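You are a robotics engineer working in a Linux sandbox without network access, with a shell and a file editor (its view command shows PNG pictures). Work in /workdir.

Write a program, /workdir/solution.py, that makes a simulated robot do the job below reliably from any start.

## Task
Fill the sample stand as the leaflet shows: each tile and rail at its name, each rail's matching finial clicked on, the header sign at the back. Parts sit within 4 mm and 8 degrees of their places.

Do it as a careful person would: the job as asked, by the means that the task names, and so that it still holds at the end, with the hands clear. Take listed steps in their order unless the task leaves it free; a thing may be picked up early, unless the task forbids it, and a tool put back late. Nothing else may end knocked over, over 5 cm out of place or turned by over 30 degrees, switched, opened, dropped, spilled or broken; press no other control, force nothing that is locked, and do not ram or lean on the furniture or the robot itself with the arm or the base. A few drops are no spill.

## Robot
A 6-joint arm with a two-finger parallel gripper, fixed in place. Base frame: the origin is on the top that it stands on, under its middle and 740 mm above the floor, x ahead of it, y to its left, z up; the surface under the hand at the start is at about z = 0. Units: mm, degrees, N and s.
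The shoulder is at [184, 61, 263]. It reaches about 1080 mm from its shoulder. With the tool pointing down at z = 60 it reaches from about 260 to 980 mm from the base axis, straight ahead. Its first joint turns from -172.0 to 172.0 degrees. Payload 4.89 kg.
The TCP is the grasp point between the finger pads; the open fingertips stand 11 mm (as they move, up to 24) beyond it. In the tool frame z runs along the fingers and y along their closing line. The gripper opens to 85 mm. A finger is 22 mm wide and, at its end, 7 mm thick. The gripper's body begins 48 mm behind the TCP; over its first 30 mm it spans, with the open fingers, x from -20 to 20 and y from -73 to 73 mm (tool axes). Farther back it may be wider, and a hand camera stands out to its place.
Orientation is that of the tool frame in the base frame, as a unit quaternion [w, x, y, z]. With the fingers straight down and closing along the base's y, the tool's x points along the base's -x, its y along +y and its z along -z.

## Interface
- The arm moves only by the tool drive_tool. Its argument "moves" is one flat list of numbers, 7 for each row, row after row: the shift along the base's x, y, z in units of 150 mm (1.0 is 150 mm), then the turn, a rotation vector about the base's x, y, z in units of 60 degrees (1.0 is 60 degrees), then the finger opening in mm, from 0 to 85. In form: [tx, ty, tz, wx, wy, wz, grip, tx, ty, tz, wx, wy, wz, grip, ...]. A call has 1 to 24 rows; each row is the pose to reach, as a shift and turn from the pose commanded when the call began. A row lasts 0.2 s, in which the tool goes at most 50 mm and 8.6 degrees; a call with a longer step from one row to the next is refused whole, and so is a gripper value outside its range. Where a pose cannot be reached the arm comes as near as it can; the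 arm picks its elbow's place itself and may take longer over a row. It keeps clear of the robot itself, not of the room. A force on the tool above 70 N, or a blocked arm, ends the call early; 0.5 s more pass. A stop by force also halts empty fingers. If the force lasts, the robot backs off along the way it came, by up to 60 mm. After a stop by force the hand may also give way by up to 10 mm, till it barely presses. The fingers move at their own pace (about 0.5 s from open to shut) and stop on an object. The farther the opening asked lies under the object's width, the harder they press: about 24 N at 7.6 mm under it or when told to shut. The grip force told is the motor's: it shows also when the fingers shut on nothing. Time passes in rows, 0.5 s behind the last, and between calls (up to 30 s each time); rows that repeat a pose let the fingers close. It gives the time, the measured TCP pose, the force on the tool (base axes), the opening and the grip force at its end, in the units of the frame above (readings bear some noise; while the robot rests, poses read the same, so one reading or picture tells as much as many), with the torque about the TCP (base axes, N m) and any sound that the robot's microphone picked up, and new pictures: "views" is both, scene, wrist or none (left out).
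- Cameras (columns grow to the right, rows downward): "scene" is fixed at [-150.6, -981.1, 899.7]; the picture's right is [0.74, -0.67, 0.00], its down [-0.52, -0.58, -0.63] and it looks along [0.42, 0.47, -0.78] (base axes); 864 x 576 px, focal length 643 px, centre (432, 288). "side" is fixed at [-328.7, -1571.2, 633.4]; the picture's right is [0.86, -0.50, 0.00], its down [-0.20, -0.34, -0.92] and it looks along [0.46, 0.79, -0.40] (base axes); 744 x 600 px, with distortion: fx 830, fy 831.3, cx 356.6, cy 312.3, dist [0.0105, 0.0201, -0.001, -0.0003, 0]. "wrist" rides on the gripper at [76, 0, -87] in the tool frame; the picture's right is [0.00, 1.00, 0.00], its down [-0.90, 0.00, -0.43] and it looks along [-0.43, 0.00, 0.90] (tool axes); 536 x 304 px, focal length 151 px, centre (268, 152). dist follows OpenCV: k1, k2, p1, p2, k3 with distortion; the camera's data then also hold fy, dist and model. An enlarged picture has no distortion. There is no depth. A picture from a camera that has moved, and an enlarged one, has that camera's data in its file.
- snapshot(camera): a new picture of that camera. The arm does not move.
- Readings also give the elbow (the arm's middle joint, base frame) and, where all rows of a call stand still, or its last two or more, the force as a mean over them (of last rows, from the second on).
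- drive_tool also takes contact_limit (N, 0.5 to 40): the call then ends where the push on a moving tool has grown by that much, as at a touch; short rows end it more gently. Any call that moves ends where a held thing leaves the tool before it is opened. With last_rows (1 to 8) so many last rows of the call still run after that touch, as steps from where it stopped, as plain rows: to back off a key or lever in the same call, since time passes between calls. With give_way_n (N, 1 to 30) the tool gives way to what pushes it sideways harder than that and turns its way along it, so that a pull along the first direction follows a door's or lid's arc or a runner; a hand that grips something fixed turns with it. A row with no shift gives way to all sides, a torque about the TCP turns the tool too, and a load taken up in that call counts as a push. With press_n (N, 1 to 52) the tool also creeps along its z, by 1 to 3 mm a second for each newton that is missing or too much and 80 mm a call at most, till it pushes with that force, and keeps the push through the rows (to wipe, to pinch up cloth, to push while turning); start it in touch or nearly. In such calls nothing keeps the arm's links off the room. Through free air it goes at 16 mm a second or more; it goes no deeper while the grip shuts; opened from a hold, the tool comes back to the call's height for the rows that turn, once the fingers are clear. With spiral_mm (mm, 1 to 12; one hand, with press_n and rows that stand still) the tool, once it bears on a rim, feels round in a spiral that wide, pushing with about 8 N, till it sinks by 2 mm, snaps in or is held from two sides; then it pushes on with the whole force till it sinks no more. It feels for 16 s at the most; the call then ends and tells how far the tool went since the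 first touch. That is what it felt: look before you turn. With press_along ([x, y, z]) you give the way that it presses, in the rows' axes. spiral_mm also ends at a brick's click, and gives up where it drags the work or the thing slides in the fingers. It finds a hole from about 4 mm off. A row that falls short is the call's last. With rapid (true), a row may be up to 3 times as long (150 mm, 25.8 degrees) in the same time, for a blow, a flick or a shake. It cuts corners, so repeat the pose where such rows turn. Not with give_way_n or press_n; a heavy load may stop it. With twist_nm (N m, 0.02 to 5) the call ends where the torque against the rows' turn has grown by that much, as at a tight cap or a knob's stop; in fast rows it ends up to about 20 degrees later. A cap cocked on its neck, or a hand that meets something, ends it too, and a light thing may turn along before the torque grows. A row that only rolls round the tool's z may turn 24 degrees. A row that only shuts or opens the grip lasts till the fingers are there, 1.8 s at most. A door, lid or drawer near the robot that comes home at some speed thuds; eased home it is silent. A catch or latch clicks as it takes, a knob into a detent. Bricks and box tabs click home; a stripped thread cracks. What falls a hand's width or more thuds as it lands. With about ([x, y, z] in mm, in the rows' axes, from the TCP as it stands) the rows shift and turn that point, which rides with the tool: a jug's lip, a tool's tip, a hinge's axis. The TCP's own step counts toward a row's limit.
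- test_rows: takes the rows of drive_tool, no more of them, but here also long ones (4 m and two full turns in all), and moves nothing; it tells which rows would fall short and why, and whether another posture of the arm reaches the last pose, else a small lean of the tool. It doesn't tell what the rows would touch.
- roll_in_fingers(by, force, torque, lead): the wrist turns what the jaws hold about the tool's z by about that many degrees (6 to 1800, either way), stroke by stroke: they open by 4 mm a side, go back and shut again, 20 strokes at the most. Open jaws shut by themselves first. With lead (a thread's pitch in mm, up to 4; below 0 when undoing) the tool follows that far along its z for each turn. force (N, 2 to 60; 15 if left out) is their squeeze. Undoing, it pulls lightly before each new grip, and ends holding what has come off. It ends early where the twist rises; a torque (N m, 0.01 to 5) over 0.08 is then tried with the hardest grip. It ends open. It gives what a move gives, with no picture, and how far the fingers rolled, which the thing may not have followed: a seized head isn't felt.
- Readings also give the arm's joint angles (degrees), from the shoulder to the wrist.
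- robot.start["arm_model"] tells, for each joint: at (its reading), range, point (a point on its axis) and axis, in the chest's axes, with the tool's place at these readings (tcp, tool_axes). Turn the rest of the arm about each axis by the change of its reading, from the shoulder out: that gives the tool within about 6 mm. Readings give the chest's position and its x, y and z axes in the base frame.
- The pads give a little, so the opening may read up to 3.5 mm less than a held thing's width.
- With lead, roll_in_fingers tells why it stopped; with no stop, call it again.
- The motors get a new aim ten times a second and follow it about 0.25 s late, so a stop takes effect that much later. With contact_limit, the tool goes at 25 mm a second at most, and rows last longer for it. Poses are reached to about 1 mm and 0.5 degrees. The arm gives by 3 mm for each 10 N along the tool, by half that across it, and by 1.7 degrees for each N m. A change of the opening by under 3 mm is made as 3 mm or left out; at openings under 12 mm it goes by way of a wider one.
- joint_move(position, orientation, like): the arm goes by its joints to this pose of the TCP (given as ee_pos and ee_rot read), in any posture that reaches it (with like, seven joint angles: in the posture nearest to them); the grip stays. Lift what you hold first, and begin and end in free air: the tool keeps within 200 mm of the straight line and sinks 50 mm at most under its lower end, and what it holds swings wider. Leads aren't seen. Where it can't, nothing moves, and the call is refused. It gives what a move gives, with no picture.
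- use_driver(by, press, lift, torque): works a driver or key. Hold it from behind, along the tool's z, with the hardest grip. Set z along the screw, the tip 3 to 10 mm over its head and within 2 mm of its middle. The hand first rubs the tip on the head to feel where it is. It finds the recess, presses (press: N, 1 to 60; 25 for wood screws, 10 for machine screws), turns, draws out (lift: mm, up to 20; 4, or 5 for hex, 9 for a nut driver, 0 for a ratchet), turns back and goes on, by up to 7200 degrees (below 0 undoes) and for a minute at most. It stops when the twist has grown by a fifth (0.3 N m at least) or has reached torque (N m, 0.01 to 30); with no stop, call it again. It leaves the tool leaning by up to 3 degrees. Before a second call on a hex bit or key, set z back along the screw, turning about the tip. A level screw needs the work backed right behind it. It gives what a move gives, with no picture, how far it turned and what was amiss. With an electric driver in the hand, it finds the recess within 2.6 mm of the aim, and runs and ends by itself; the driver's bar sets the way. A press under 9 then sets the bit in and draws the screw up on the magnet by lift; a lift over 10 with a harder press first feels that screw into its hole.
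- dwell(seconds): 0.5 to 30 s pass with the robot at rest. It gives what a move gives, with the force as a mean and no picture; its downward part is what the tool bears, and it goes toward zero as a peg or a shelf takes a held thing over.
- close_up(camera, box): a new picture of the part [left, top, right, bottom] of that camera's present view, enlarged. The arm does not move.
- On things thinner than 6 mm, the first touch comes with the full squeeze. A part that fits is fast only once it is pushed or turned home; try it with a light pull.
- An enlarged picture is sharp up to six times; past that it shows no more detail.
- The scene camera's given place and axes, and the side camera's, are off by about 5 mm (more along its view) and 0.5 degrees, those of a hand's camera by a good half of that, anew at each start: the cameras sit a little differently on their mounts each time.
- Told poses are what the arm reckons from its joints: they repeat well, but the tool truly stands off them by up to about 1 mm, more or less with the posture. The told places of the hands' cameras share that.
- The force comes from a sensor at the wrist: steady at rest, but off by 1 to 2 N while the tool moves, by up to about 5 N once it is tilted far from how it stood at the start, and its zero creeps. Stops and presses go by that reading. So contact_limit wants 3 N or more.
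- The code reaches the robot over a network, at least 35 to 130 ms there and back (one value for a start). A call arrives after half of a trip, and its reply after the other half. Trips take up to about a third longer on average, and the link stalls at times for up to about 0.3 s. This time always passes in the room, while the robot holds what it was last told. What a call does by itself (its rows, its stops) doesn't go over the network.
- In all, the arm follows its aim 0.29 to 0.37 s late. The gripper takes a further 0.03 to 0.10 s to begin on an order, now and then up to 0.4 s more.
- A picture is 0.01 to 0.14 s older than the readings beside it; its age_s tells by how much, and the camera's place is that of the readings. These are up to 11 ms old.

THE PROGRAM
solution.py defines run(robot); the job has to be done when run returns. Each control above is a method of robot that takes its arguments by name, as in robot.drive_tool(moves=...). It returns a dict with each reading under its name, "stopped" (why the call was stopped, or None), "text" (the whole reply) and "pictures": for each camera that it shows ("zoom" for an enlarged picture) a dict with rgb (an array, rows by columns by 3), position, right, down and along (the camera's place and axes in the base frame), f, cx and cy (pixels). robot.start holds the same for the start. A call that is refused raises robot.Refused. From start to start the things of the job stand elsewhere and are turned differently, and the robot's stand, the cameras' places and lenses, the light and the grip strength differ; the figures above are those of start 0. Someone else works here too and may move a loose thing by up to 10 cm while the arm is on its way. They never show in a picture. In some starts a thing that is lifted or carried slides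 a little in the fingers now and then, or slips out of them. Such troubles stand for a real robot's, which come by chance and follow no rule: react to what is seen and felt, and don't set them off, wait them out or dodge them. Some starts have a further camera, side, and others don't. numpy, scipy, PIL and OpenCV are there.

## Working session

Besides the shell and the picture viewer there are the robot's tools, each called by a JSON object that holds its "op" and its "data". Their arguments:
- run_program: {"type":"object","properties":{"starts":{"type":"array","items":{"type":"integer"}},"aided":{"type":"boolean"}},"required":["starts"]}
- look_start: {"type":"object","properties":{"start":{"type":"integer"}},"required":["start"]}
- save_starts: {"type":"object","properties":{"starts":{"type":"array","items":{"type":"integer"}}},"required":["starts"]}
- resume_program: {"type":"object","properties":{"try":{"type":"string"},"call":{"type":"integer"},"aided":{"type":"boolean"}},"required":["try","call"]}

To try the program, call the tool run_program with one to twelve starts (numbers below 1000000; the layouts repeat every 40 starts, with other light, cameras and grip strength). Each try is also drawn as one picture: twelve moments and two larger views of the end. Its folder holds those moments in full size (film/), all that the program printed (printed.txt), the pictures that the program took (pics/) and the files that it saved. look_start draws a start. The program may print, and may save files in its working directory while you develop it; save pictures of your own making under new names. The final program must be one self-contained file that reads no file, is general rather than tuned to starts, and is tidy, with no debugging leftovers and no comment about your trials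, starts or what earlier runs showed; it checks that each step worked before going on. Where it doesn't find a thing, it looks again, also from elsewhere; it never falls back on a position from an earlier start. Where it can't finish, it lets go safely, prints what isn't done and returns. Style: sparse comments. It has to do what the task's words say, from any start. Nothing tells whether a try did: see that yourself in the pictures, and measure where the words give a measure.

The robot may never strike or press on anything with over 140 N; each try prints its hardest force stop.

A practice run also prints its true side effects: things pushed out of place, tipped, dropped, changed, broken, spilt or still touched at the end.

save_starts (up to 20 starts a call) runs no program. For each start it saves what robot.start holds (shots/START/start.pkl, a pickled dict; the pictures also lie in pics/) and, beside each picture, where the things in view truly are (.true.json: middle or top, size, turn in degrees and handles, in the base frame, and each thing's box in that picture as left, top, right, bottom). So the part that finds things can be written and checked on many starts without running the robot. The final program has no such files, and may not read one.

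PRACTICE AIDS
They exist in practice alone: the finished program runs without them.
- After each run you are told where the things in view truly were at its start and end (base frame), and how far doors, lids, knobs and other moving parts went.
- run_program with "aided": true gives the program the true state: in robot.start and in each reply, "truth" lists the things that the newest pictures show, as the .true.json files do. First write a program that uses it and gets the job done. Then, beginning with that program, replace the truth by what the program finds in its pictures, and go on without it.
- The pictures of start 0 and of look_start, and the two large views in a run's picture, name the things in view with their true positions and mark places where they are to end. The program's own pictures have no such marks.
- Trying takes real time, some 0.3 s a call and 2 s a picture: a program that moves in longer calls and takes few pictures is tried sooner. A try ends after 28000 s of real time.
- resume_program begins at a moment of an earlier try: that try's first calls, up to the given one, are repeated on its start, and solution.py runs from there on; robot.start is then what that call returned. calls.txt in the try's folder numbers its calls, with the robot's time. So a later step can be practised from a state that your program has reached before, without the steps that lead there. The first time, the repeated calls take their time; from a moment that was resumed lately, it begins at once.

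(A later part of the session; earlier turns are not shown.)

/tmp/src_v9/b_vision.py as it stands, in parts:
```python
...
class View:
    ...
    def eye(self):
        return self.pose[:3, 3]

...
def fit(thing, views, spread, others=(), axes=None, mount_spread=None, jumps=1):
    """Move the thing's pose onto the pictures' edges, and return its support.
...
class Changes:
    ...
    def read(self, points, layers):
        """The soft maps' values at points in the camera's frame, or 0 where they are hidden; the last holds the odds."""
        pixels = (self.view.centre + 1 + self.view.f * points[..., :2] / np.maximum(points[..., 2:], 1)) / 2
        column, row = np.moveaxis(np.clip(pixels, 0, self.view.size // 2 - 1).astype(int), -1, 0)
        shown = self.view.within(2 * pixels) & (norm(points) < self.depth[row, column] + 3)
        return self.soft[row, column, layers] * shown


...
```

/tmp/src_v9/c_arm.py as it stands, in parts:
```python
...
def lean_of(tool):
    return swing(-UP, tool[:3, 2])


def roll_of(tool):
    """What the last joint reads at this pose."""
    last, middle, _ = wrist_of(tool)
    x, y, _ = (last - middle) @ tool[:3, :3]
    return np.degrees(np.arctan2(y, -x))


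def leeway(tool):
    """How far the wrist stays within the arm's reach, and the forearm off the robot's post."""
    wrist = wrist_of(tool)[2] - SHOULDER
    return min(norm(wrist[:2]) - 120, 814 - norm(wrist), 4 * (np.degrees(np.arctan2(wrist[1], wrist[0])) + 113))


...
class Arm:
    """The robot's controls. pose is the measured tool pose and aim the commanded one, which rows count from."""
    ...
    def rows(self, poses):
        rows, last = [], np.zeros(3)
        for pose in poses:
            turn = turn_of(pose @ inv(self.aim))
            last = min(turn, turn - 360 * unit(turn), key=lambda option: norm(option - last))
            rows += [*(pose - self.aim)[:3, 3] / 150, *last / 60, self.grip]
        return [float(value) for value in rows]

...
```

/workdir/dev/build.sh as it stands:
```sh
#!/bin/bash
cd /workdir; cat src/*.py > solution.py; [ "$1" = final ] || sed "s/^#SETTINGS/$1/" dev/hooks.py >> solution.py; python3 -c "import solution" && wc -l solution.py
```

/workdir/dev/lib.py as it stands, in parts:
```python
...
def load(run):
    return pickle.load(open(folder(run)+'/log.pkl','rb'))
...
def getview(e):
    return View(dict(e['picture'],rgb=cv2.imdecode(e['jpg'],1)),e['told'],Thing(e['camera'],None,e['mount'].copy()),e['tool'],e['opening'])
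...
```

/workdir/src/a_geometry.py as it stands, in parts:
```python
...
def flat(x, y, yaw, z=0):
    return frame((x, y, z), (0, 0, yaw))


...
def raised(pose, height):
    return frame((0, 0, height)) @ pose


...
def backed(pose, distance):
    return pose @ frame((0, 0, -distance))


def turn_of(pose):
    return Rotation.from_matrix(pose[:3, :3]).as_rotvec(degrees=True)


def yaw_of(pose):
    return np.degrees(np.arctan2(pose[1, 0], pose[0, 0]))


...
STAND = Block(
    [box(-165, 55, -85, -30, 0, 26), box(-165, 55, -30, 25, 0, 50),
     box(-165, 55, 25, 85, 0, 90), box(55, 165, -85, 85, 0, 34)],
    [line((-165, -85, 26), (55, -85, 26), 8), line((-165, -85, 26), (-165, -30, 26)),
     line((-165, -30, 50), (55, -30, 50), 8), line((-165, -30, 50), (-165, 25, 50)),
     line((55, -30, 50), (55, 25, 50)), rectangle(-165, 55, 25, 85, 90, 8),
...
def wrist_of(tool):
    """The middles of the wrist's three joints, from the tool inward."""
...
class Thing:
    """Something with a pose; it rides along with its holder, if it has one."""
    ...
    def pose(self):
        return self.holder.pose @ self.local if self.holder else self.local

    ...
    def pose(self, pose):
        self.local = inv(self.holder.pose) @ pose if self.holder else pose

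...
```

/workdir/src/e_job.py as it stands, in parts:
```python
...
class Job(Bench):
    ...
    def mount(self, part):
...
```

View /tmp/o.png

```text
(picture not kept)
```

```bash
cd /workdir; cat src/b_vision.py | sed -n '1,260p'
```

```text
# ---------------------------------------------------------------- vision

class View:
    """A picture and the camera that took it. mount holds that camera's calibrated correction."""

    def __init__(self, picture, told, mount, tool, opening):
        self.told, self.mount, self.tool, self.opening = told, mount, tool, opening
        self.f, self.centre = picture['f'], np.array([picture['cx'], picture['cy']]) - .5
        self.rgb = cv2.GaussianBlur(np.asarray(picture['rgb'], np.float32), (0, 0), .7)
        self.size = np.array(self.rgb.shape[1::-1])

    @property
    def pose(self):
        return self.told @ self.mount.pose

    @property
    def eye(self):
        return self.pose[:3, 3]

    def project(self, points):
        local = apply(inv(self.pose), points)
        return self.centre + self.f * local[..., :2] / np.maximum(local[..., 2:], 1e-3)

    def within(self, pixels, margin=3):
        return ((pixels > margin) & (pixels < self.size - 1 - margin)).all(-1)

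    def sample(self, pixels, image=None):
        image = self.rgb if image is None else image
        where = np.clip(pixels, -9, 9999).astype(np.float32).reshape(-1, 2)
        count = len(where)
        where = np.vstack([where, np.zeros((1024 - count % 1024, 2), np.float32)]).reshape(-1, 1024, 2)
        values = cv2.remap(image, where, None, cv2.INTER_LINEAR, borderMode=cv2.BORDER_REPLICATE)
        return values.reshape(-1, 3)[:count].reshape(*pixels.shape[:-1], 3)

    def obstacles(self, things):
        """The things and then the robot's own parts, each as the way into its frame and its solids."""
        found, solids = [(inv(thing.pose), thing.shape.solids) for thing in things], gripper(self.opening)
        if self.mount.name == 'wrist':
            return found + [(inv(self.tool), solids[:-1])]
        return found + [(inv(self.tool), solids), (np.eye(4), links(self.tool))]

    def sees(self, points, others=()):
        seen = self.within(self.project(points), 4)
        for back, solids in self.obstacles(others):
            seen[seen] = ~shaded(apply(back, points[seen]), apply(back, self.eye), solids)
        return seen


class Trace:
    """A thing's expected edges in one view, with the picture's contrast across each of them."""

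    def __init__(self, shape, pose, view, others=()):
        edges = shape.edges(apply(inv(pose), view.eye))
        points, tangents = apply(pose, edges[:, :3]), edges[:, 3:] @ pose[:3, :3].T
        keep = view.sees(points, others) & (norm(np.cross(tangents, unit(points - view.eye))) > .15)
        self.view, self.points, tangents = view, points[keep], tangents[keep]
        self.pixels = view.project(self.points)
        self.along = unit(view.project(self.points + .1 * tangents) - self.pixels)
        self.across = self.along[:, ::-1] * [1, -1]
        moved = [view.project(self.points + .1 * axis) - self.pixels for axis in np.eye(3)]
        self.rate = np.stack([(m * self.across).sum(1) * 10 for m in moved], 1)
        self.scale = norm(self.rate)

    def jacobian(self, axes):
        """Pixels across the edge for each mm and degree that the points move about the frame axes."""
        lever = np.radians(np.cross(self.points - axes[:3, 3], self.rate))
        return np.hstack([self.rate @ axes[:3, :3], lever @ axes[:3, :3]])

    def contrast(self, reach):
        """Offsets in half pixels up to reach, and the strength of an edge (0 to 1) at each."""
        offsets = np.arange(-2 * reach - 1, 2 * reach + 2) / 2
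        lines = self.pixels[:, None] + offsets[:, None] * self.across[:, None]
        colours = sum(self.view.sample(lines + k * self.along[:, None]) for k in (-2, -.7, .7, 2)) / 4
        slope = norm(colours[:, 2:] - colours[:, :-2]) / (colours.mean((1, 2))[:, None] + 30)
        return offsets[1:-1], slope / (slope + .08)

    def nearest(self, width):
        """Each edge's offset to the likeliest contrast peak within about width pixels, and its strength."""
        offsets, strength = self.contrast(int(2 * np.max(width, initial=1)) + 2)
        left, middle, right = strength[:, :-2], strength[:, 1:-1], strength[:, 2:]
        peaks = middle * (middle >= left) * (middle > right)
        best = np.argmax(peaks * np.exp(-.5 * (offsets[1:-1] / width[:, None]) ** 2), 1)
        rows = np.arange(len(best))
        a, b, c = left[rows, best], middle[rows, best], right[rows, best]
        shift = np.clip((a - c) / np.minimum(a - 2 * b + c, -1e-6) / 4, -.25, .25)
        return offsets[1:-1][best] + shift, peaks[rows, best]

    def hits(self):
        tolerance = np.maximum(.7, .3 * self.scale)
        offset, strength = self.nearest(1.5 * tolerance)
        return (abs(offset) < tolerance) & (strength > .25)


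def hits(thing, views, others=()):
    """Which of the thing's expected edges the pictures show."""
    others = [other for other in others if other is not thing]
    traces = [Trace(thing.shape, thing.pose, view, others) for view in views]
    return np.concatenate([trace.hits() for trace in traces if len(trace.points)] + [np.zeros(0, bool)])


def support(thing, views, others=()):
    shown = hits(thing, views, others)
    return shown.sum() / (len(shown) + 4)


def coverage(block, view, others):
    """Like support, but low where little of the block is in view."""
    shown = hits(block, [view], others)
    return shown.sum() / max(len(shown), .4 * len(block.shape.lines))


def transparency(thing, views, others):
    """How much of its holder's edges the views show where the thing ought to hide them."""
    bare, covered = (hits(thing.holder, views, others + extra) for extra in ([], [thing]))
    return (bare.sum() - covered.sum()) / (len(bare) - len(covered) + 6)


def best_jump(traces, jacobians, spread, random):
    """The change of pose, within about twice spread, that lays most edges on contrast."""
    jacobian = np.vstack(jacobians) * spread
    reach = int(min(3 * norm(jacobian).max() + 4, 70))
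    strength = np.vstack([trace.contrast(reach)[1] for trace in traces]).astype(np.float32)
    strength -= cv2.blur(strength, (25, 1))
    rows = np.arange(len(strength))[::1 + len(strength) // 400]
    best, typical = np.zeros(len(spread)), np.median(norm(jacobian))
    slides = np.kron(np.eye(len(spread))[spread > 1e-3], np.linspace(-3, 3, 81)[:, None])
    for size in (1, .5, .25, .12, .06):
        soft = cv2.GaussianBlur(strength, (0, 0), max(.5, .4 * size * typical), sigmaY=.01)
        for steps in (size * random.normal(size=(1200, len(spread))), slides):
            trials = np.vstack([best, best + steps])
            cells = np.clip(np.rint(2 * (trials @ jacobian[rows].T + reach)), 0, 4 * reach).astype(int)
            best = trials[np.argmax(soft[rows, cells].mean(1) - .002 * (trials ** 2).sum(1))]
    return best * spread


def fit(thing, views, spread, others=(), axes=None, mount_spread=None, jumps=1):
    """Move the thing's pose onto the pictures' edges, and return its support.

    spread is the doubt in mm and degrees about axes (default: its own axes at its middle).
    With mount_spread the camera's mount is calibrated along with it.
    """
    others = [other for other in others if other is not thing]
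    axes = thing.pose @ frame(thing.shape.middle) if axes is None else axes
    mount = views[0].mount
    first_pose, first_mount = thing.pose, mount.pose
    spread = np.maximum(np.r_[spread, np.zeros(6) if mount_spread is None else mount_spread], 1e-4)
    change, random = np.zeros(12), np.random.default_rng(0)
    for width in [None] * jumps + [3, 2, 1.4, 1, 1]:
        members = [thing] + [other for other in others if other.holder is thing and width is None]
        traces = [Trace(member.shape, member.pose, view, [other for other in others + [thing] if other is not member])
                  for member in members for view in views]
        traces = [trace for trace in traces if len(trace.points)]
        if sum(len(trace.points) for trace in traces) < 12:
            return 0.
        jacobians = [np.hstack([t.jacobian(axes @ frame(change[:3])), -t.jacobian(t.view.pose)]) for t in traces]
        if width is None:
            change += best_jump(traces, jacobians, spread / (3 if change.any() else 1), random)
        else:
            normal, pull = np.diag(spread ** -2), -change / spread ** 2
            for trace, jacobian in zip(traces, jacobians):
                noise = np.hypot(.35, .12 * trace.scale)
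                offset, strength = trace.nearest(2 * width * noise)
                weight = strength / (2 * noise) ** 2 / (1 + (offset / (width * noise)) ** 2) ** 1.5
                normal += jacobian.T @ (weight[:, None] * jacobian)
                pull += jacobian.T @ (weight * offset)
            change += np.linalg.solve(normal, pull)
        thing.pose = axes @ frame(change[:3], change[3:6]) @ inv(axes) @ first_pose
        if mount_spread is not None:
            mount.pose = first_mount @ frame(change[6:9], change[9:])
    return support(thing, views, others)


def tones(rgb):
    """Brightness and two hues, on a log scale so that a colour cast only shifts them."""
    r, g, b = np.moveaxis(np.log(np.asarray(rgb, np.float32) + 8), -1, 0)
    return np.stack([(r + g + b) / 5, 2 * (r - g), 1.5 * (g - b)], -1)


def likeness(shape, places, view, blur):
    """How well the view's colours correlate with the shape's patches at each place (x, y, yaw)."""
    scale = view.f / norm(view.eye - [*places[:, :2].mean(0), 0])
    image = cv2.GaussianBlur(tones(view.rgb), (0, 0), max(.5, blur * scale))
    wanted = tones(shape.patches[:, 3:])
    wanted -= wanted.mean(0)
    scores = np.zeros(len(places))
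    for yaw in np.unique(places[:, 2]):
        rows = np.flatnonzero(places[:, 2] == yaw)
        points = apply(flat(0, 0, yaw), shape.patches[:, :3]) + places[rows, None] * [1, 1, 0]
        pixels = view.project(points)
        seen = view.within(pixels)[..., None]
        found = view.sample(pixels, image)
        found = (found - (found * seen).sum(1, keepdims=True) / (seen.sum(1, keepdims=True) + 1e-6)) * seen
        energy = (found ** 2).sum((1, 2)) + .02 * len(wanted)
        scores[rows] = (found * wanted).sum((1, 2)) / np.sqrt(energy * (wanted ** 2).sum())
    return scores


def peaks(places, scores, count, apart):
    """The best places that differ by more than apart in some coordinate."""
    found, scores = [], scores.copy()
    while len(found) < count and scores.max(initial=-9) > -9:
        best = np.argmax(scores)
        found.append((places[best], scores[best]))
        offset = places - places[best]
        offset[:, 2] = wrap(offset[:, 2])
        scores[(abs(offset) <= apart).all(1)] = -9
    return found


def spot(shape, views, centre, radius, count, others=()):
    """The likeliest poses of a block within radius of centre, where none of the others stands."""
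    def score(places, blur):
        return sum(np.maximum(likeness(shape, places, view, blur), 0) ** 2 for view in views)

    steps = np.arange(-radius, radius + 1, 16)
    spots = grid(centre[0] + steps, centre[1] + steps, [5])
    spots = spots[norm(spots[:, :2] - centre[:2]) <= radius]
    for other in others:
        spots = spots[gap(apply(inv(other.pose), spots), other.shape.solids) > (15 if shape is LEAFLET else 65)]
    places = np.vstack([spots * [1, 1, 0] + [0, 0, yaw] for yaw in range(0, 360, 10)])
    found = []
    for place, _ in peaks(places, score(places, 6), count + 2, (50, 50, 30)):
        near = place + grid(np.arange(-20, 21, 4), np.arange(-20, 21, 4), np.arange(-10, 11, 2))
        scores = score(near, 3)
        found.append((scores.max(), flat(*near[np.argmax(scores)])))
    return [pose for _, pose in sorted(found, key=first, reverse=True)[:count]]


def roundness(view, centres, radius):
    """How much the view looks like a metal ball at each centre: an outline, calm around it, a glint within."""
    sight = unit(centres - view.eye)
    a = unit(np.cross(sight, view.pose[:3, 1]))
    middle = view.project(centres)
    u, v = (view.project(centres + radius * axis) - middle for axis in (a, np.cross(sight, a)))
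    t = np.linspace(0, 2 * np.pi, 20, endpoint=False)[:, None]
    spokes = np.cos(t) * u[:, None] + np.sin(t) * v[:, None]
    inner, outer, far = (view.sample(middle[:, None] + k * spokes) for k in (.8, 1.15, 1.5))

    def contrast(p, q, half=.12):
        step = norm(p - q) / ((p + q).mean(-1) / 2 + 30)
        return step / (step + half)

    size = int(np.median(norm(u))) | 1
    around = cv2.dilate(cv2.erode(view.rgb, np.ones((size, 1))), np.ones((size, 1)))
    around = np.maximum(around, cv2.dilate(cv2.erode(view.rgb, np.ones((1, size))), np.ones((1, size))))
    glint = cv2.dilate(contrast(view.rgb, around, .8), np.ones((size, size)))
    return (contrast(inner, outer) - contrast(outer, far)).mean(1) + .4 * view.sample(middle, cv2.merge([glint] * 3))[:, 0]


def ball_guesses(views, centre, half, things):
    """Poses round the centre at which the views show something like a finial; the likeliest first."""
    steps = np.arange(-half, half, 2.5)
    holders = [thing for thing in things if thing.shape in HOLDERS]
    points = relief(centre[:2] + grid(steps, steps), holders, 13) + 3 * UP
    points = points[gaps(points, things) > 8]
    seen = [view.sees(points, things) for view in views]
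    scores = sum(roundness(view, points, 13.5) * mask for view, mask in zip(views, seen)) / (sum(seen) + .3)
    found = []
    for point, score in peaks(points, scores, 12, 16):
        ball = Thing('ball', BALL, frame(point - BALL.middle))
```

```bash
cd /workdir; cat > /tmp/q3.py <<'E'
exec(open('/workdir/dev/lib.py').read())
L=load('32:113')
vs=[getview(L[i]) for i in (5,9,13)]
for v in vs:
  for sp in ([4,4,5,.15,.15,1.5],[4,4,8,.3,.3,1.5]):
    st=Thing('stand',STAND,flat(528.4,-308.2,-178.2)); s=fit(st,[v],sp,[],jumps=2); print(round(s,2),st.pose[:3,3],yaw_of(st.pose))
for v in vs[1:]: v.mount=vs[0].mount
for ms in (3,5):
  vs[0].mount.pose=np.eye(4)
  st=Thing('stand',STAND,flat(524,-310,-178)); s=fit(st,vs,[3,3,.7,.12,.12,1],[],mount_spread=[3,3,ms,.35,.35,.35],jumps=2); print(s,st.pose[:3,3],vs[0].mount.pose[:3,3],turn_of(vs[0].mount.pose))
E
python3 /tmp/q3.py; grep -h "fit calibrate.*mount" runs/0[23]*/trace.txt | sed 's/.*mount \[//; s/\].*//' | awk '{print $1,$2,$3}' | sort -u | python3 -c "
import sys,numpy as np
a=np.array([[float(x) for x in l.split()] for l in sys.stdin]); print(len(a),a.std(0),a.min(0),a.max(0)); print(np.sort(a[:,2]).round(1)[[0,1,2,3,4,5,-6,-5,-4,-3,-2,-1]])"
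```

```text
0.99 [ 526.41 -314.94  -10.09] -177.81715964805275
0.99 [ 526.4  -314.91  -10.11] -177.77027238067467
0.93 [ 522.72 -304.96  -10.35] -177.81747714432183
0.94 [ 522.74 -305.02  -10.36] -177.80789154686246
0.96 [ 529.33 -312.23   -9.98] -177.80084210810557
0.95 [ 529.33 -312.15  -10.05] -177.7788724868188
0.9667070217917676 [ 524.56 -309.93   -0.5 ] [  0.89  -1.66 -11.15] [-0.2  -0.35 -0.17]
0.9673123486682809 [ 524.56 -309.93   -0.16] [  0.88  -1.55 -11.49] [-0.21 -0.35 -0.17]
65 [1.84402277 1.88888026 2.97914834] [-4.56 -4.25 -6.04] [4.13 3.45 6.44]
[-6.  -5.4 -5.3 -5.3 -3.9 -3.4  4.8  4.9  5.6  6.2  6.2  6.4]
```

```bash
cd /workdir; grep -n "red tile" runs/032_start104/trace.txt | grep -v " fit " | cut -c1-200 | head -50
```

```text
33:[164] named ['header sign [ -0. 100.] [ 2.29 -0.31 -0.24]', 'yellow tile [-49. -15.] [2.58 0.49 1.01]', 'black tile [48. 45.] [ 2.04  0.06 -0.03]', 'green tile [-48. -75.] [ 2.53 -1.16  0.57]', 'cr
481:[1781] plan red tile to stand width (54, 68) tcp in part [ 0.    0.   58.03] [-0. -0. -1.] lean [-0.01  0.06  0.  ] roll 134 room 21.9
483:[1814] fetched red tile o 54.1
491:[1823] sight red tile True over seat [ 0.95  0.2  43.36] yaw -0.3 up [-0.17  0.56] 1.00 lean [-0.29 -0.03  0.  ] roll 97
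501:[1827] sight red tile True over seat [-3.35  0.45 28.83] yaw -0.1 up [ 9.29 -0.19] 0.99 lean [ 9.29 -0.4   0.  ] roll 96
509:[1833] sight red tile True over seat [-0.12  0.05 43.01] yaw -0.4 up [ 0.16 -0.11] 1.00 lean [-0.15 -0.61  0.  ] roll 97
519:[1836] sight red tile True over seat [-2.85  0.32 29.83] yaw 0.1 up [ 9.18 -0.23] 0.99 lean [ 9.18 -0.27  0.  ] roll 96
520:[1843] show red tile [ 251.5 -424.9  110.9] 0.58 [ 252.2  -425.24   53.15] yaw -89.1 up [0.03 0.14] 1.00 TRUE [252.0, -424.0, 87.0] yaw -89.0 tilt 0
525:[1865] sight red tile True over seat [ 0.27  0.02 36.79] yaw 0.1 up [-0.21  0.32] 1.00 lean [-0.16 -0.37  0.  ] roll 97
529:[1870] sight red tile True over seat [ 0.17 -0.4  43.04] yaw 0.1 up [ 0.01 -0.03] 1.00 lean [-0.15 -0.67  0.  ] roll 96
535:[1873] sight red tile True over seat [-3.32  1.36 25.67] yaw 0.3 up [ 9.73 -0.3 ] 0.99 lean [ 9.76 -0.62  0.  ] roll 96
539:[1879] sight red tile True over seat [-0.04  0.3  42.89] yaw -0.3 up [-0.12 -0.28] 1.00 lean [-0.27 -0.63  0.  ] roll 97
545:[1882] sight red tile True over seat [-3.22 -0.6  24.94] yaw -0.1 up [ 9.35 -0.43] 0.99 lean [ 9.29 -0.54  0.  ] roll 96
546:[1888] show red tile [ 251.6 -425.1  117.7] 0.62 [ 252.4  -425.2    53.61] yaw -88.9 up [-0.01 -0.08] 1.00 TRUE [252.0, -424.0, 89.0] yaw -89.0 tilt 0
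551:[1911] sight red tile True over seat [-0.04 -0.2  42.5 ] yaw -0.1 up [0.31 0.1 ] 1.00 lean [-0.17 -0.45  0.  ] roll 97
557:[1914] sight red tile True over seat [-3.24  0.2  24.86] yaw 0.2 up [ 9.35 -0.26] 0.99 lean [ 9.29 -0.52  0.  ] roll 96
561:[1921] sight red tile True over seat [-0.31  0.16 42.11] yaw -0.0 up [-0.04 -0.16] 1.00 lean [-0.25 -0.61  0.  ] roll 97
567:[1923] sight red tile True over seat [-3.03  0.43 25.94] yaw 0.6 up [ 9.61 -0.48] 0.99 lean [ 9.65 -0.6   0.  ] roll 95
571:[1930] sight red tile True over seat [ 0.26  0.77 43.25] yaw -0.1 up [0.18 0.08] 1.00 lean [-0.14 -0.39  0.  ] roll 97
577:[1933] sight red tile True over seat [-2.54  1.53 26.39] yaw 0.1 up [ 9.55 -0.34] 0.99 lean [ 9.52 -0.63  0.  ] roll 96
581:[1940] sight red tile True over seat [ 0.76 -0.58 43.12] yaw 0.0 up [-0.09  0.04] 1.00 lean [-0.27 -0.54  0.  ] roll 96
587:[1942] sight red tile True over seat [-3.13 -0.49 25.65] yaw 0.3 up [ 9.65 -0.13] 0.99 lean [ 9.64 -0.4   0.  ] roll 96
591:[1949] sight red tile True over seat [ 0.12  0.19 43.25] yaw -0.4 up [ 0.04 -0.11] 1.00 lean [-0.14 -0.56  0.  ] roll 97
597:[1951] sight red tile True over seat [-3.47  0.78 25.63] yaw 0.2 up [ 9.81 -0.45] 0.99 lean [ 9.87 -0.5   0.  ] roll 96
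598:[1953] plan red tile to stand width (54, 68) tcp in part [ 0.   19.11 57.21] [-0.   -0.71 -0.71] lean [45.    0.06 -0.  ] roll -7 room 1.2
600:[1968] laid down red tile [  63.93 -545.73   36.06] [ 0.   -0.49  0.87]
601:red tile: it does not go in
602:[1995] scan red tile 216 [  63.93 -545.73    0.  ] 110 TRUE [64.0, -567.0, 4.0] yaw 0.0 tilt 90 
621:[2039] examine red tile 2.15 219 merit 1.51 sup 0.65 [  63.98 -567.23    4.09] [ 0.01 -1.   -0.  ] TRUE [64.0, -567.0, 4.0] yaw 0.0 tilt 90
622:[2039] plan red tile to stand width (54, 68) tcp in part [ 0.   19.11 57.21] [-0.   -0.71 -0.71] lean [45.24  0.2  -0.  ] roll -7 room 1.1
625:[2065] fetched red tile o 54.1
629:[2074] sight red tile True over seat [-0.17 -0.78 42.87] yaw -0.1 up [0.   0.71] 1.00 lean [  0.48 -45.05   0.  ] roll -116
634:[2077] sight red tile True over seat [-3.18 -0.16 30.8 ] yaw -0.1 up [ 8.65 -0.14] 0.99 lean [ -7.26 -44.71   0.  ] roll -118
635:[2078] no plan red tile
636:[2078] no plan red tile
637:[2078] no plan red tile
638:[2078] no plan red tile
639:[2078] no plan red tile
640:[2078] no plan red tile
641:[2078] no plan red tile
642:[2078] no plan red tile
643:[2078] no plan red tile
644:[2078] no plan red tile
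645:[2078] no plan red tile
646:[2078] no plan red tile
647:[2078] no plan red tile
648:[2078] no plan red tile
649:[2078] no plan red tile
650:[2078] no plan red tile
651:[2078] no plan red tile
```

```bash
cd /workdir; awk '/^\[2074\]/,/^\[2078\]/' runs/032_start104/trace.txt | cut -c1-200 | head -8; grep -n " 207[0-9]\.[0-9] s" runs/032_start104/calls.txt | head; tail -3 runs/032_start104/trace.txt | cut -c1-200; dev/tr.sh 32:104 1700 1782 200 | tail -8; cat src/a_geometry.py src/c_arm.py > solution.py; cat >> solution.py <<'E'

def run(robot):
    np.set_printoptions(precision=1, suppress=True)
    arm = Arm.__new__(Arm); arm.robot, arm.load, arm.snaps, arm.beyond = robot, None, 0, []
    arm.read(robot.start); arm.aim, arm.moves, arm.grip = arm.pose.copy(), 1, min(arm.opening, 85.)
    print(robot.start['text'][:700])
    print(lean_of(arm.pose), roll_of(arm.pose), leeway(arm.pose), wrist_of(arm.pose))
    for name, path in (('stay', [arm.aim]), ('back', [backed(arm.aim, 10), backed(arm.aim, 40)]), ('up', [raised(arm.aim, 10), raised(arm.aim, 80)])):
        print(name, robot.test_rows(moves=arm.rows(path))['text'][:500])
    r = robot.drive_tool(moves=arm.rows([backed(arm.aim, 10), backed(arm.aim, 20), backed(arm.aim, 20)]))
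    print(r['text'][:700])
E
```

```text
[2074]  fit sight stand v[221] 0.96 d[ 0.16 -0.09  0.3 ] [ 0.06 -0.11 -0.14]
[2074]  fit scene_view stand v[222] 0.98 d[-0.09  0.1  -0.26] [-0.02  0.02  0.05]
[2074]  fit gauge red tile v[221, 222] 0.80 d[ 0.03 -0.73 -0.46] [-0.61 -0.02 -0.1 ]
[2074] sight red tile True over seat [-0.17 -0.78 42.87] yaw -0.1 up [0.   0.71] 1.00 lean [  0.48 -45.05   0.  ] roll -116
[2077] sunk to [-2.85 -0.29 30.94] yaw -0.1 up [8.71 0.06] 0.99
[2077]  fit sight stand v[223] 0.94 d[-0.18 -0.14 -0.04] [ 0.   -0.02 -0.02]
[2077]  fit scene_view stand v[224] 0.98 d[ 0.07  0.17 -0.01] [-0.02  0.03  0.04]
[2077]  fit gauge red tile v[223, 224] 0.86 d[-0.09  0.29 -0.22] [ 0.23 -0.08 -0.22]
1132:1132 2070.2 s drive_tool
1133:1133 2074.1 s drive_tool
1134:1134 2074.2 s close_up
1135:1135 2074.4 s close_up
1136:1136 2076.7 s drive_tool
1137:1137 2076.8 s close_up
1138:1138 2077.0 s close_up
1139:1139 2078.1 s drive_tool
1140:1140 2078.3 s test_rows
1141:1141 2078.5 s test_rows
Given up: there is nowhere to put it down
Not in place: red tile, blue tile, nickel rail, copper rail, brass rail, nickel finial, copper finial, brass finial
[3101] END real 4131 cpu 1394
[1757] stop: 13: touch [ 64.3 -487.1 19.9] F [-1. -1.7 0.1] o 68.1
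[1759] fetched cream tile o 54.1
[1769] sight cream tile True over seat [ 0.03 -0.73 42.59] yaw -0.3 up [-0.01 -0.15] 1.00 lean [ 0.29 -45.02 0. ] roll -112
[1775] stop: 10: touch [ 232.9 -484.9 82.2] F [-2.1 0.2 1.8] o 54.1
[1778] stop: 4: touch [ 233.9 -495.6 66.8] F [-2.3 0.2 2.5] o 54.1
[1778] sunk to [ 0.06 -0.2 -0.11] yaw -0.1 up [0.02 0.17] 1.00
[1781] sits cream tile stand True [0.15 0.08 0. ] yaw 0.0 up [ 0.07 -0.06] 1.00 TRUE [253.0, -495.0, 46.0] yaw 90.0 tilt 0
[1781] plan red tile to stand width (54, 68) tcp in part [ 0. 0. 58.03] [-0. -0. -1.] lean [-0.01 0.06 0. ] roll 134 room 21.9
```

{"op": "resume_program", "data": {"try": "032_start114", "call": 334, "aided": true}}

```text
start 114: the program ran to its end; ended at 753 s after 4 calls; force stops 0; side effects: none; picture: runs/033_start114/film.png
truly, at the start (base frame, mm): sample stand middle [521.0, -212.0, 45.0], turned -180.0 degrees; blue enamel tile middle [777.0, -205.0, 47.0], turned 180.0 degrees; red enamel tile middle [873.0, -265.0, 47.0], turned 180.0 degrees; cream enamel tile middle [777.0, -145.0, 47.0], turned 180.0 degrees; green enamel tile middle [873.0, -145.0, 47.0], turned 180.0 degrees; black enamel tile middle [777.0, -265.0, 47.0], turned 180.0 degrees; yellow enamel tile middle [873.0, -205.0, 47.0], turned 180.0 degrees; header sign middle [825.0, -320.0, 49.0], turned 180.0 degrees; brass rail sample middle [217.0, -264.0, 56.0], turned 177.0 degrees; copper rail sample middle [162.0, -261.0, 56.0], turned 177.0 degrees; nickel rail sample middle [272.0, -267.0, 56.0], turned 177.0 degrees; brass finial middle [167.0, -166.0, 25.0], turned -3.0 degrees; copper finial middle [365.0, 5.0, 16.0], turned 134.0 degrees; nickel finial middle [209.0, -165.0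, 25.0], turned 172.0 degrees; rail board middle [219.0, -214.0, 15.0], turned 177.0 degrees; stand leaflet middle [214.0, -456.0, 133.0], turned -175.0 degrees
truly, at the end (base frame, mm): sample stand middle [521.0, -212.0, 45.0], turned -180.0 degrees; blue enamel tile middle [777.0, -205.0, 47.0], turned -180.0 degrees; red enamel tile middle [873.0, -265.0, 47.0], turned -180.0 degrees; cream enamel tile middle [777.0, -145.0, 47.0], turned -180.0 degrees; green enamel tile middle [873.0, -145.0, 47.0], turned -180.0 degrees; black enamel tile middle [777.0, -265.0, 47.0], turned -180.0 degrees; yellow enamel tile middle [873.0, -205.0, 47.0], turned -180.0 degrees; header sign middle [825.0, -315.0, 101.0], turned -90.0 degrees; brass rail sample middle [217.0, -264.0, 56.0], turned 177.0 degrees; copper rail sample middle [162.0, -261.0, 56.0], turned 177.0 degrees; nickel rail sample middle [272.0, -267.0, 56.0], turned 177.0 degrees; brass finial middle [167.0, -166.0, 25.0], turned -3.0 degrees; copper finial middle [365.0, 5.0, 16.0], turned 134.0 degrees; nickel finial middle [209.0, -165.0, 25.0], turned 172.0 degrees; tile board middle [825.0, -220.0, 14.0], turned -180.0 degrees
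truly, parts that move: blue mailer right front ear turns from 90 (shut) to 0 (open) degrees: -0 at the start, -0 to -0 on the way, -0 at the end
clock: 751.8
ee_pos: [825.1, -295.3, 126.3]
ee_rot: [-0.358, -0.608, 0.616, -0.351]
force: [0.6, -0.6, 0.1]
moment: [-0.03, 0.02, -0.13]
opening: 81.9
finger_force: 0.0
joint angles: [-16.3, 62.0, 0.0, 69.0, 155.8, 146.8, -119.1]
elbow: [422.0, -98.9, 461.9]
out of reach, approached as far as the arm can: row 1 (row 1: the arm would meet the robot's body; short by 31.0 mm and 0.0 degrees)
joints allow a turn about the tool's z of: [0.0, 0.0]
chest position: [-0.0, -0.1, 263.0]
chest axes: [[1.0, 0.0, 0.0], [0.0, 1.0, 0.0], [0.0, 0.0, 1.0]]
[-60.2   1.    0. ] -119.12877344788116 140.6625362853688 [[ 828.5  -85.4  246.7]
 [ 741.4  -59.9  204.7]
 [ 703.8 -188.5  204.7]]
stay every row is in reach
back would fall short: row 1, 2 (row 1: the arm would meet the robot's body; short by 9.0 mm and 0.0 degrees; no clear posture reaches the last pose from here; it does with the tool turned by [0.0, -7.0, 13.0] degrees about the base axes)
up would fall short: row 2 (row 2: the arm would meet the robot's body; short by 66.0 mm and 0.0 degrees; no clear posture reaches the last pose from here; it does with the tool turned by [0.0, -7.0, 13.0] degrees about the base axes)
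clock: 752.8
ee_pos: [825.4, -294.0, 127.2]
ee_rot: [-0.359, -0.607, 0.616, -0.35]
force: [0.2, -0.2, -0.7]
moment: [-0.17, -0.02, -0.05]
opening: 81.9
finger_force: 0.0
joint angles: [-16.2, 61.9, 0.0, 69.0, 155.5, 146.9, -118.9]
elbow: [422.1, -98.0, 462.9]
out of reach, approached as far as the arm can: row 1 (row 1: the arm would meet the robot's body; short by 9.0 mm and 0.0 degrees)
joints allow a turn about the tool's z of: [0.0, 0.0]
chest position: [-0.0, -0.1, 263.0]
chest axes: [[1.0, 0.0, 0.0], [0.0, 1.0, 0.0], [0.0, 0.0, 1.0]]
```

```bash
cd /workdir; dev/build.sh final; cp -r src /tmp/src_v10; grep -n "nickel finial" runs/032_start115/trace.txt | grep -v " fit " | cut -c1-190 | head -48
```

```text
2031 solution.py
228:[737] scan nickel finial 87 [342.03 124.75  -0.  ] 240 TRUE [98.0, 186.0, 16.0] yaw 163.0 tilt 0 
235:[778] scan nickel finial 91 [342.03 124.75  -0.  ] 240 TRUE [98.0, 186.0, 16.0] yaw 163.0 tilt 0 
242:[798] scan nickel finial 94 [ 162.2  -151.94    0.  ] 240 TRUE [98.0, 186.0, 16.0] yaw 163.0 tilt 0 
249:[823] scan nickel finial 97 [192.31 418.84   0.  ] 240 TRUE [98.0, 186.0, 16.0] yaw 163.0 tilt 0 
256:[856] scan nickel finial 100 [ 491.74 -169.33    0.  ] 240 TRUE [98.0, 186.0, 16.0] yaw 163.0 tilt 0 
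263:[886] scan nickel finial 103 [521.86 401.45   0.  ] 240 TRUE [98.0, 186.0, 16.0] yaw 163.0 tilt 0 
285:[913] examine nickel finial 0.0 106 merit 0.24 sup 0.3 [284.31 521.99  64.46] [-0.84  0.03 -0.54] TRUE [98.0, 186.0, 16.0] yaw 163.0 tilt 0
301:[952] examine nickel finial 0.0 109 merit 0.16 sup 0.38 [308.04 390.84  52.35] [-0.14  0.28 -0.95] TRUE [98.0, 186.0, 16.0] yaw 163.0 tilt 0
317:[990] examine nickel finial 0.0 112 merit 0.5 sup 0.48 [294.69 551.26  54.47] [-0.85  0.04 -0.53] TRUE [98.0, 186.0, 16.0] yaw 163.0 tilt 0
318:[1024] scan nickel finial 115 [671.57 107.37   0.  ] 240 TRUE [98.0, 186.0, 16.0] yaw 163.0 tilt 0 
325:[1049] scan nickel finial 118 [342.03 124.75  -0.  ] 240 TRUE [98.0, 186.0, 16.0] yaw 163.0 tilt 0 
347:[1080] examine nickel finial 0.0 121 merit 0.39 sup 0.38 [347.09 342.35  43.78] [-0.81 -0.14  0.57] TRUE [98.0, 186.0, 16.0] yaw 163.0 tilt 0
348:nickel finial: it is not to be found
438:[1288] scan nickel finial 143 [342.03 124.75   0.  ] 110 TRUE [98.0, 186.0, 16.0] yaw 163.0 tilt 0 
445:[1317] scan nickel finial 146 [342.03 124.75   0.  ] 240 TRUE [98.0, 186.0, 16.0] yaw 163.0 tilt 0 
452:[1358] scan nickel finial 150 [ 162.21 -151.95    0.  ] 240 TRUE [98.0, 186.0, 16.0] yaw 163.0 tilt 0 
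459:[1383] scan nickel finial 153 [192.3  418.83   0.  ] 240 TRUE [98.0, 186.0, 16.0] yaw 163.0 tilt 0 
466:[1416] scan nickel finial 156 [ 491.75 -169.32    0.  ] 240 TRUE [98.0, 186.0, 16.0] yaw 163.0 tilt 0 
473:[1447] scan nickel finial 159 [521.85 401.46   0.  ] 240 TRUE [98.0, 186.0, 16.0] yaw 163.0 tilt 0 
495:[1475] examine nickel finial 1.01 162 merit 0.52 sup 0.49 [309.34 396.58  54.06] [ 0.95 -0.05 -0.3 ] TRUE [98.0, 186.0, 16.0] yaw 163.0 tilt 0
511:[1514] examine nickel finial 1.01 165 merit 0.53 sup 0.48 [293.29 551.1   55.77] [-0.83  0.04 -0.56] TRUE [98.0, 186.0, 16.0] yaw 163.0 tilt 0
512:[1550] scan nickel finial 168 [671.57 107.38   0.  ] 240 TRUE [98.0, 186.0, 16.0] yaw 163.0 tilt 0 
519:[1576] scan nickel finial 171 [342.03 124.75   0.  ] 240 TRUE [98.0, 186.0, 16.0] yaw 163.0 tilt 0 
526:nickel finial: it is not to be found
553:[1725] scan nickel finial 188 [342.03 124.75   0.  ] 110 TRUE [98.0, 186.0, 16.0] yaw 163.0 tilt 0 
560:[1753] scan nickel finial 191 [342.03 124.75   0.  ] 240 TRUE [98.0, 186.0, 16.0] yaw 163.0 tilt 0 
582:[1783] examine nickel finial 1.33 194 merit 0.71 sup 0.62 [ 98.21 186.2   18.53] [ 0.   -0.01  1.  ] TRUE [98.0, 186.0, 16.0] yaw 163.0 tilt 0
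583:[1783] plan nickel finial to nickel rail width (27.0, 41.0) tcp in part [-1.77  6.59 30.31] [ 0.13 -0.48 -0.87] lean [-28.45  -7.63   0.  ] roll 142 room 4.4
585:[1804] fetched nickel finial o 26.9
594:[1826] sight nickel finial True over seat [ 0.42 -0.31 36.59] yaw -0.2 up [ 1.55 -1.94] 1.00 lean [ -1.46 -29.71   0.  ] roll 37
599:[1836] sits nickel finial nickel rail True [-0.46 -0.12  0.  ] yaw -0.0 up [0.66 0.03] 1.00 TRUE [362.0, 301.0, 106.0] yaw -126.0 tilt 0
608:[1872] sits nickel finial nickel rail True [ 0.23 -0.15  0.  ] yaw -0.0 up [0.97 0.04] 1.00 TRUE [362.0, 301.0, 106.0] yaw -126.0 tilt 0
```

```bash
cd /workdir; sed -n '260,431p' src/b_vision.py
```

```text
        ball = Thing('ball', BALL, frame(point - BALL.middle))
        found.append((score + fit(ball, views, [1.5, 1.5, 3, 0, 0, 0], things), ball.pose))
    return sorted(found, key=first, reverse=True)


def contours(rgb, valid):
    """The strength (0 to 1) of the edges in each of eight directions."""
    image, (y, x), slopes = np.log(np.float32(rgb) + 20), np.mgrid[-4:5, -4:5], []
    for t in np.arange(8) * np.pi / 8:
        across, along = x * np.cos(t) + y * np.sin(t), y * np.cos(t) - x * np.sin(t)
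        kernel = across * np.exp(-across ** 2 / 1.3 - along ** 2 / 9)
        slopes.append(norm(cv2.filter2D(image, -1, kernel / (kernel * across).sum())))
    slopes = np.dstack(slopes)
    slopes = np.maximum(slopes - np.roll(slopes, 4, 2) - .008, 0)
    return slopes / (slopes + .03) * cv2.erode(np.uint8(valid), np.ones((5, 5)))[..., None]


class Changes:
    """Half-size maps of what is new in a view, as against the known things and the earlier views of the same spots.

    odds tells where the tone is more like the wanted one than like what was there, edges where there are new edges.
    """

    def __init__(self, view, tone, things, earlier):
        self.view, size = view, view.size[::-1] // 2
        pixels = 2 * grid(*map(range, size))[:, ::-1]
        rays = unit(np.c_[(pixels - view.centre) / view.f, np.ones(len(pixels))]) @ view.pose[:3, :3].T
        depths = [entry(apply(back, view.eye), rays @ back[:3, :3].T, solids) for back, solids in view.obstacles(things)]
        depths = np.array(depths + [view.eye[2] / np.maximum(-rays[:, 2], .1)])
        plain = np.array([thing.shape in HOLDERS for thing in things] + [False, True])[depths.argmin(0)].reshape(size)
        self.depth = depths.min(0).reshape(size)
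        points = view.eye + rays.reshape(*size, 3) * (self.depth[..., None] - 1)
        rgb, levels = cv2.pyrDown(view.rgb)[:size[0], :size[1]], np.rint(points[..., 2] / 4)
        found, novelty = tones(rgb), np.zeros(size)
        for level in np.unique(levels[plain]):
            same = plain & (levels == level)
            novelty[same] = off_colour(found[same], np.median(found[same], 0))
        known = contours(3 * points[..., 2:].repeat(3, 2), plain) / 2
        for thing in things:
            if thing.shape in BERTHS:
                slot = gap(apply(inv(thing.pose), points.reshape(-1, 3)), BERTHS[thing.shape]).reshape(size) < 3
                known[slot], novelty[slot] = 1, 0
        for old, old_things in earlier:
            seen, before = plain.copy(), old.sample(old.project(points))
            seen[plain] = old.sees(points[plain], old_things)
            novelty[seen] = np.minimum(novelty, off_colour(found, tones(before)))[seen]
            known = np.maximum(known, contours(before, seen))
        self.odds = plain * np.clip(np.log((novelty ** 2 + .05 ** 2) / (off_colour(found, tone) ** 2 / 3 + .12 ** 2)), -1, 1)
        self.scale = view.f / 2 / np.median(self.depth)
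        known = cv2.dilate(np.float32(known), np.ones((2 * int(1.2 * self.scale + 1) + 1,) * 2))
        edges = contours(rgb, plain)
        self.edges = np.float32(np.maximum(edges - 1.2 * known, .3 * edges))

    def soften(self, blur):
        """Spread the maps over about so many mm."""
        width = blur * self.scale
        edges = cv2.dilate(self.edges, cv2.getStructuringElement(cv2.MORPH_ELLIPSE, (2 * int(width + 1) + 1,) * 2))
        self.soft = cv2.GaussianBlur(np.float32(np.dstack([edges - .2, self.odds])), (0, 0), width / 2)

    def read(self, points, layers):
        """The soft maps' values at points in the camera's frame, or 0 where they are hidden; the last holds the odds."""
        pixels = (self.view.centre + 1 + self.view.f * points[..., :2] / np.maximum(points[..., 2:], 1)) / 2
        column, row = np.moveaxis(np.clip(pixels, 0, self.view.size // 2 - 1).astype(int), -1, 0)
        shown = self.view.within(2 * pixels) & (norm(points) < self.depth[row, column] + 3)
        return self.soft[row, column, layers] * shown


@functools.cache
def outlines(shape):
    """For sights at every tenth degree of bearing and height: edge samples round the shape's middle, and its area."""
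    edges, areas = [], []
    for turn in Rotation.from_euler('ZY', grid(range(0, 360, 10), range(0, 181, 10)) + .1, degrees=True).as_matrix():
        found = shape.edges(shape.middle + 250 * turn[:, 2]) - [*shape.middle, 0, 0, 0]
        spacing = np.minimum(norm(found[:, :3] - np.roll(found[:, :3], 1, 0)), 3.5)
        lengths = np.cumsum(spacing * norm(np.cross(found[:, 3:], turn[:, 2])))
        edges.append(found[np.searchsorted(lengths, np.linspace(.01, .99, 40) * lengths[-1])])
        areas.append(cv2.contourArea(cv2.convexHull(np.float32(shape.hull @ turn[:, :2]))))
    return np.float32(edges), np.array(areas) / max(areas)


class Search:
    """Random trials for the pose of a part that lies anyhow."""

    def __init__(self, part, views, things, earlier):
        self.shape, self.views, self.things = part.shape, views, [thing for thing in things if thing is not part]
        self.maps = [Changes(view, part.tone, self.things, [] if part.shape is FINIAL else earlier) for view in views]
        self.size = min(part.shape.height / 70, 1)

    def score(self, places, turns, blur):
        """How well each trial's outline lies on new edges, and its face on the part's tone."""
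        total, (edges, areas) = 0, outlines(self.shape)
        for changes in self.maps:
            changes.soften(blur * self.size)
            back = inv(changes.view.pose)
            middles, axes = np.float32(apply(back, places))[:, None], np.float32(back[:3, :3] @ turns).transpose(0, 2, 1)
            x, y, z = (axes * -unit(middles)).sum(2).T
            bearing, height = np.rint(np.degrees([np.arctan2(y, x), np.arccos(z.clip(-1, 1))]) / 10).astype(int)
            sight = bearing % 36 * 19 + height
            points, along = middles + edges[sight, :, :3] @ axes, edges[sight, :, 3:] @ axes
            step = along[..., :2] - points[..., :2] * along[..., 2:] / points[..., 2:]
            layers = np.rint(np.arctan2(step[..., 1], step[..., 0]) * 8 / np.pi + 4).astype(int) % 8
            total += changes.read(points, layers).mean(1) * (1 + areas[sight])
            if self.shape is not FINIAL:
                face = middles + np.float32(self.shape.core[::2] - self.shape.middle) @ axes
                total += .4 * areas[sight] * changes.read(face, -1).mean(1)
        return total / len(self.maps)

    def merit(self, pose):
        return self.score(apply(pose, [self.shape.middle]), pose[None, :3, :3], 1)[0]

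    def first_trials(self, low, high, sockets, random, count):
        """Places and turns: mostly where the views show something new, and also askew in the sockets."""
        points = random.uniform(low, high, (20 * count, 3))
        odds = -points[:, 2] / 80
        for changes in self.maps:
            changes.soften(8 * self.size)
            changes.soft[..., 0] = changes.soft[..., :8].max(2) + changes.soft[..., -1] * (self.shape is not FINIAL)
            odds += 4 / len(self.maps) * changes.read(apply(inv(changes.view.pose), points), 0)
        odds = np.exp(odds - 20 * (gaps(points, self.things) < .4 * self.shape.thickness))
        places = random.choice(points, count, p=odds / odds.sum())
        angles = random.uniform([0, -60, 0], [360, 150, 360], (count, 3)).clip(0, [360, 90, 360])
        angles[::2, 2] = 0
        turns = Rotation.from_euler('ZXY', angles, degrees=True).as_matrix()
        for index, (pose, tilt) in enumerate(itertools.product(sockets, np.linspace(-45, 45, 91))):
            place = self.shape.middle + random.uniform([-15, 0, 0], [15, 0, 20])
            askew = pose @ (frame(place, (0, tilt, 0)) if isinstance(self.shape, Plate) else frame(self.shape.middle))
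            places[index], turns[index] = askew[:3, 3], askew[:3, :3]
        return places, turns

    def guesses(self, low, high, count, sockets=()):
        """The likeliest poses with their middles about within these bounds, each with its merit."""
        random = np.random.default_rng(0)
        places, turns = self.first_trials(low, high, sockets, random, count)
        scores, cell = self.score(places, turns, 7), (high - low)[0] / 5
        for keep, spread in ((600, 12), (300, 9), (200, 7), (120, 5), (60, 4), (40, 3), (24, 2), (15, 1)):
            crowds = collections.defaultdict(itertools.count)
            order = sorted(np.argsort(-scores), key=lambda index: next(crowds[tuple(places[index, :2] // cell)]) >= keep // 5)
            best = np.repeat(order[:keep], count // keep)
            noise = random.normal(size=(count, 6)) * spread * (random.random((count, 6)) < .5)
            places = places[best] + noise[:, :3] * self.size
            turns = Rotation.from_rotvec(noise[:, 3:] * 2 / self.size, degrees=True).as_matrix() @ turns[best]
            scores = self.score(places, turns, .6 * spread)
            best = scores.reshape(keep, -1).argmax(1) + np.arange(keep) * (count // keep)
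            places, turns, scores = places[best], turns[best], scores[best]
        found = []
        for place, turn in zip(places, turns):
            trial = Thing('trial', self.shape, frame(place, turn_of(turn)) @ frame(-self.shape.middle))
            shown = fit(trial, self.views, 3 * [2 * self.size] + 3 * [3 / self.size], self.things, jumps=2)
            found.append((shown / 2 + self.merit(trial.pose), trial.pose))
        return sorted(found, key=first, reverse=True)

    def attitudes(self, middle):
        """Poses of a finial with its ball at the middle and its collar wherever there is room; the likeliest first."""
        found = []
        for bearing, tilt in [(0, 0), *grid(range(0, 360, 15), [25, 45, 65, 83, 100, 117, 133, 160])]:
            pose = frame(middle, (0, 0, bearing)) @ frame(turn=(0, tilt, 0)) @ frame(-FINIAL.middle)
            if gaps(apply(pose, FINIAL.hull[:8]), self.things).min() > -3:
                found.append(pose)
        return sorted(found, key=self.merit, reverse=True)


def off_colour(found, wanted):
    return norm((found - wanted) * [.5, 1, 1])


def colour(thing, views, others):
    """The tones that the views show inside the thing's outline."""
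    points = apply(thing.pose, thing.shape.core)
    others = [other for other in others if other is not thing]
    found = np.vstack([tones(view.sample(view.project(points))) for view in views])
    seen = np.concatenate([view.sees(points, others) for view in views])
    return np.median(found[seen] if seen.sum() > 4 else found, 0)
```

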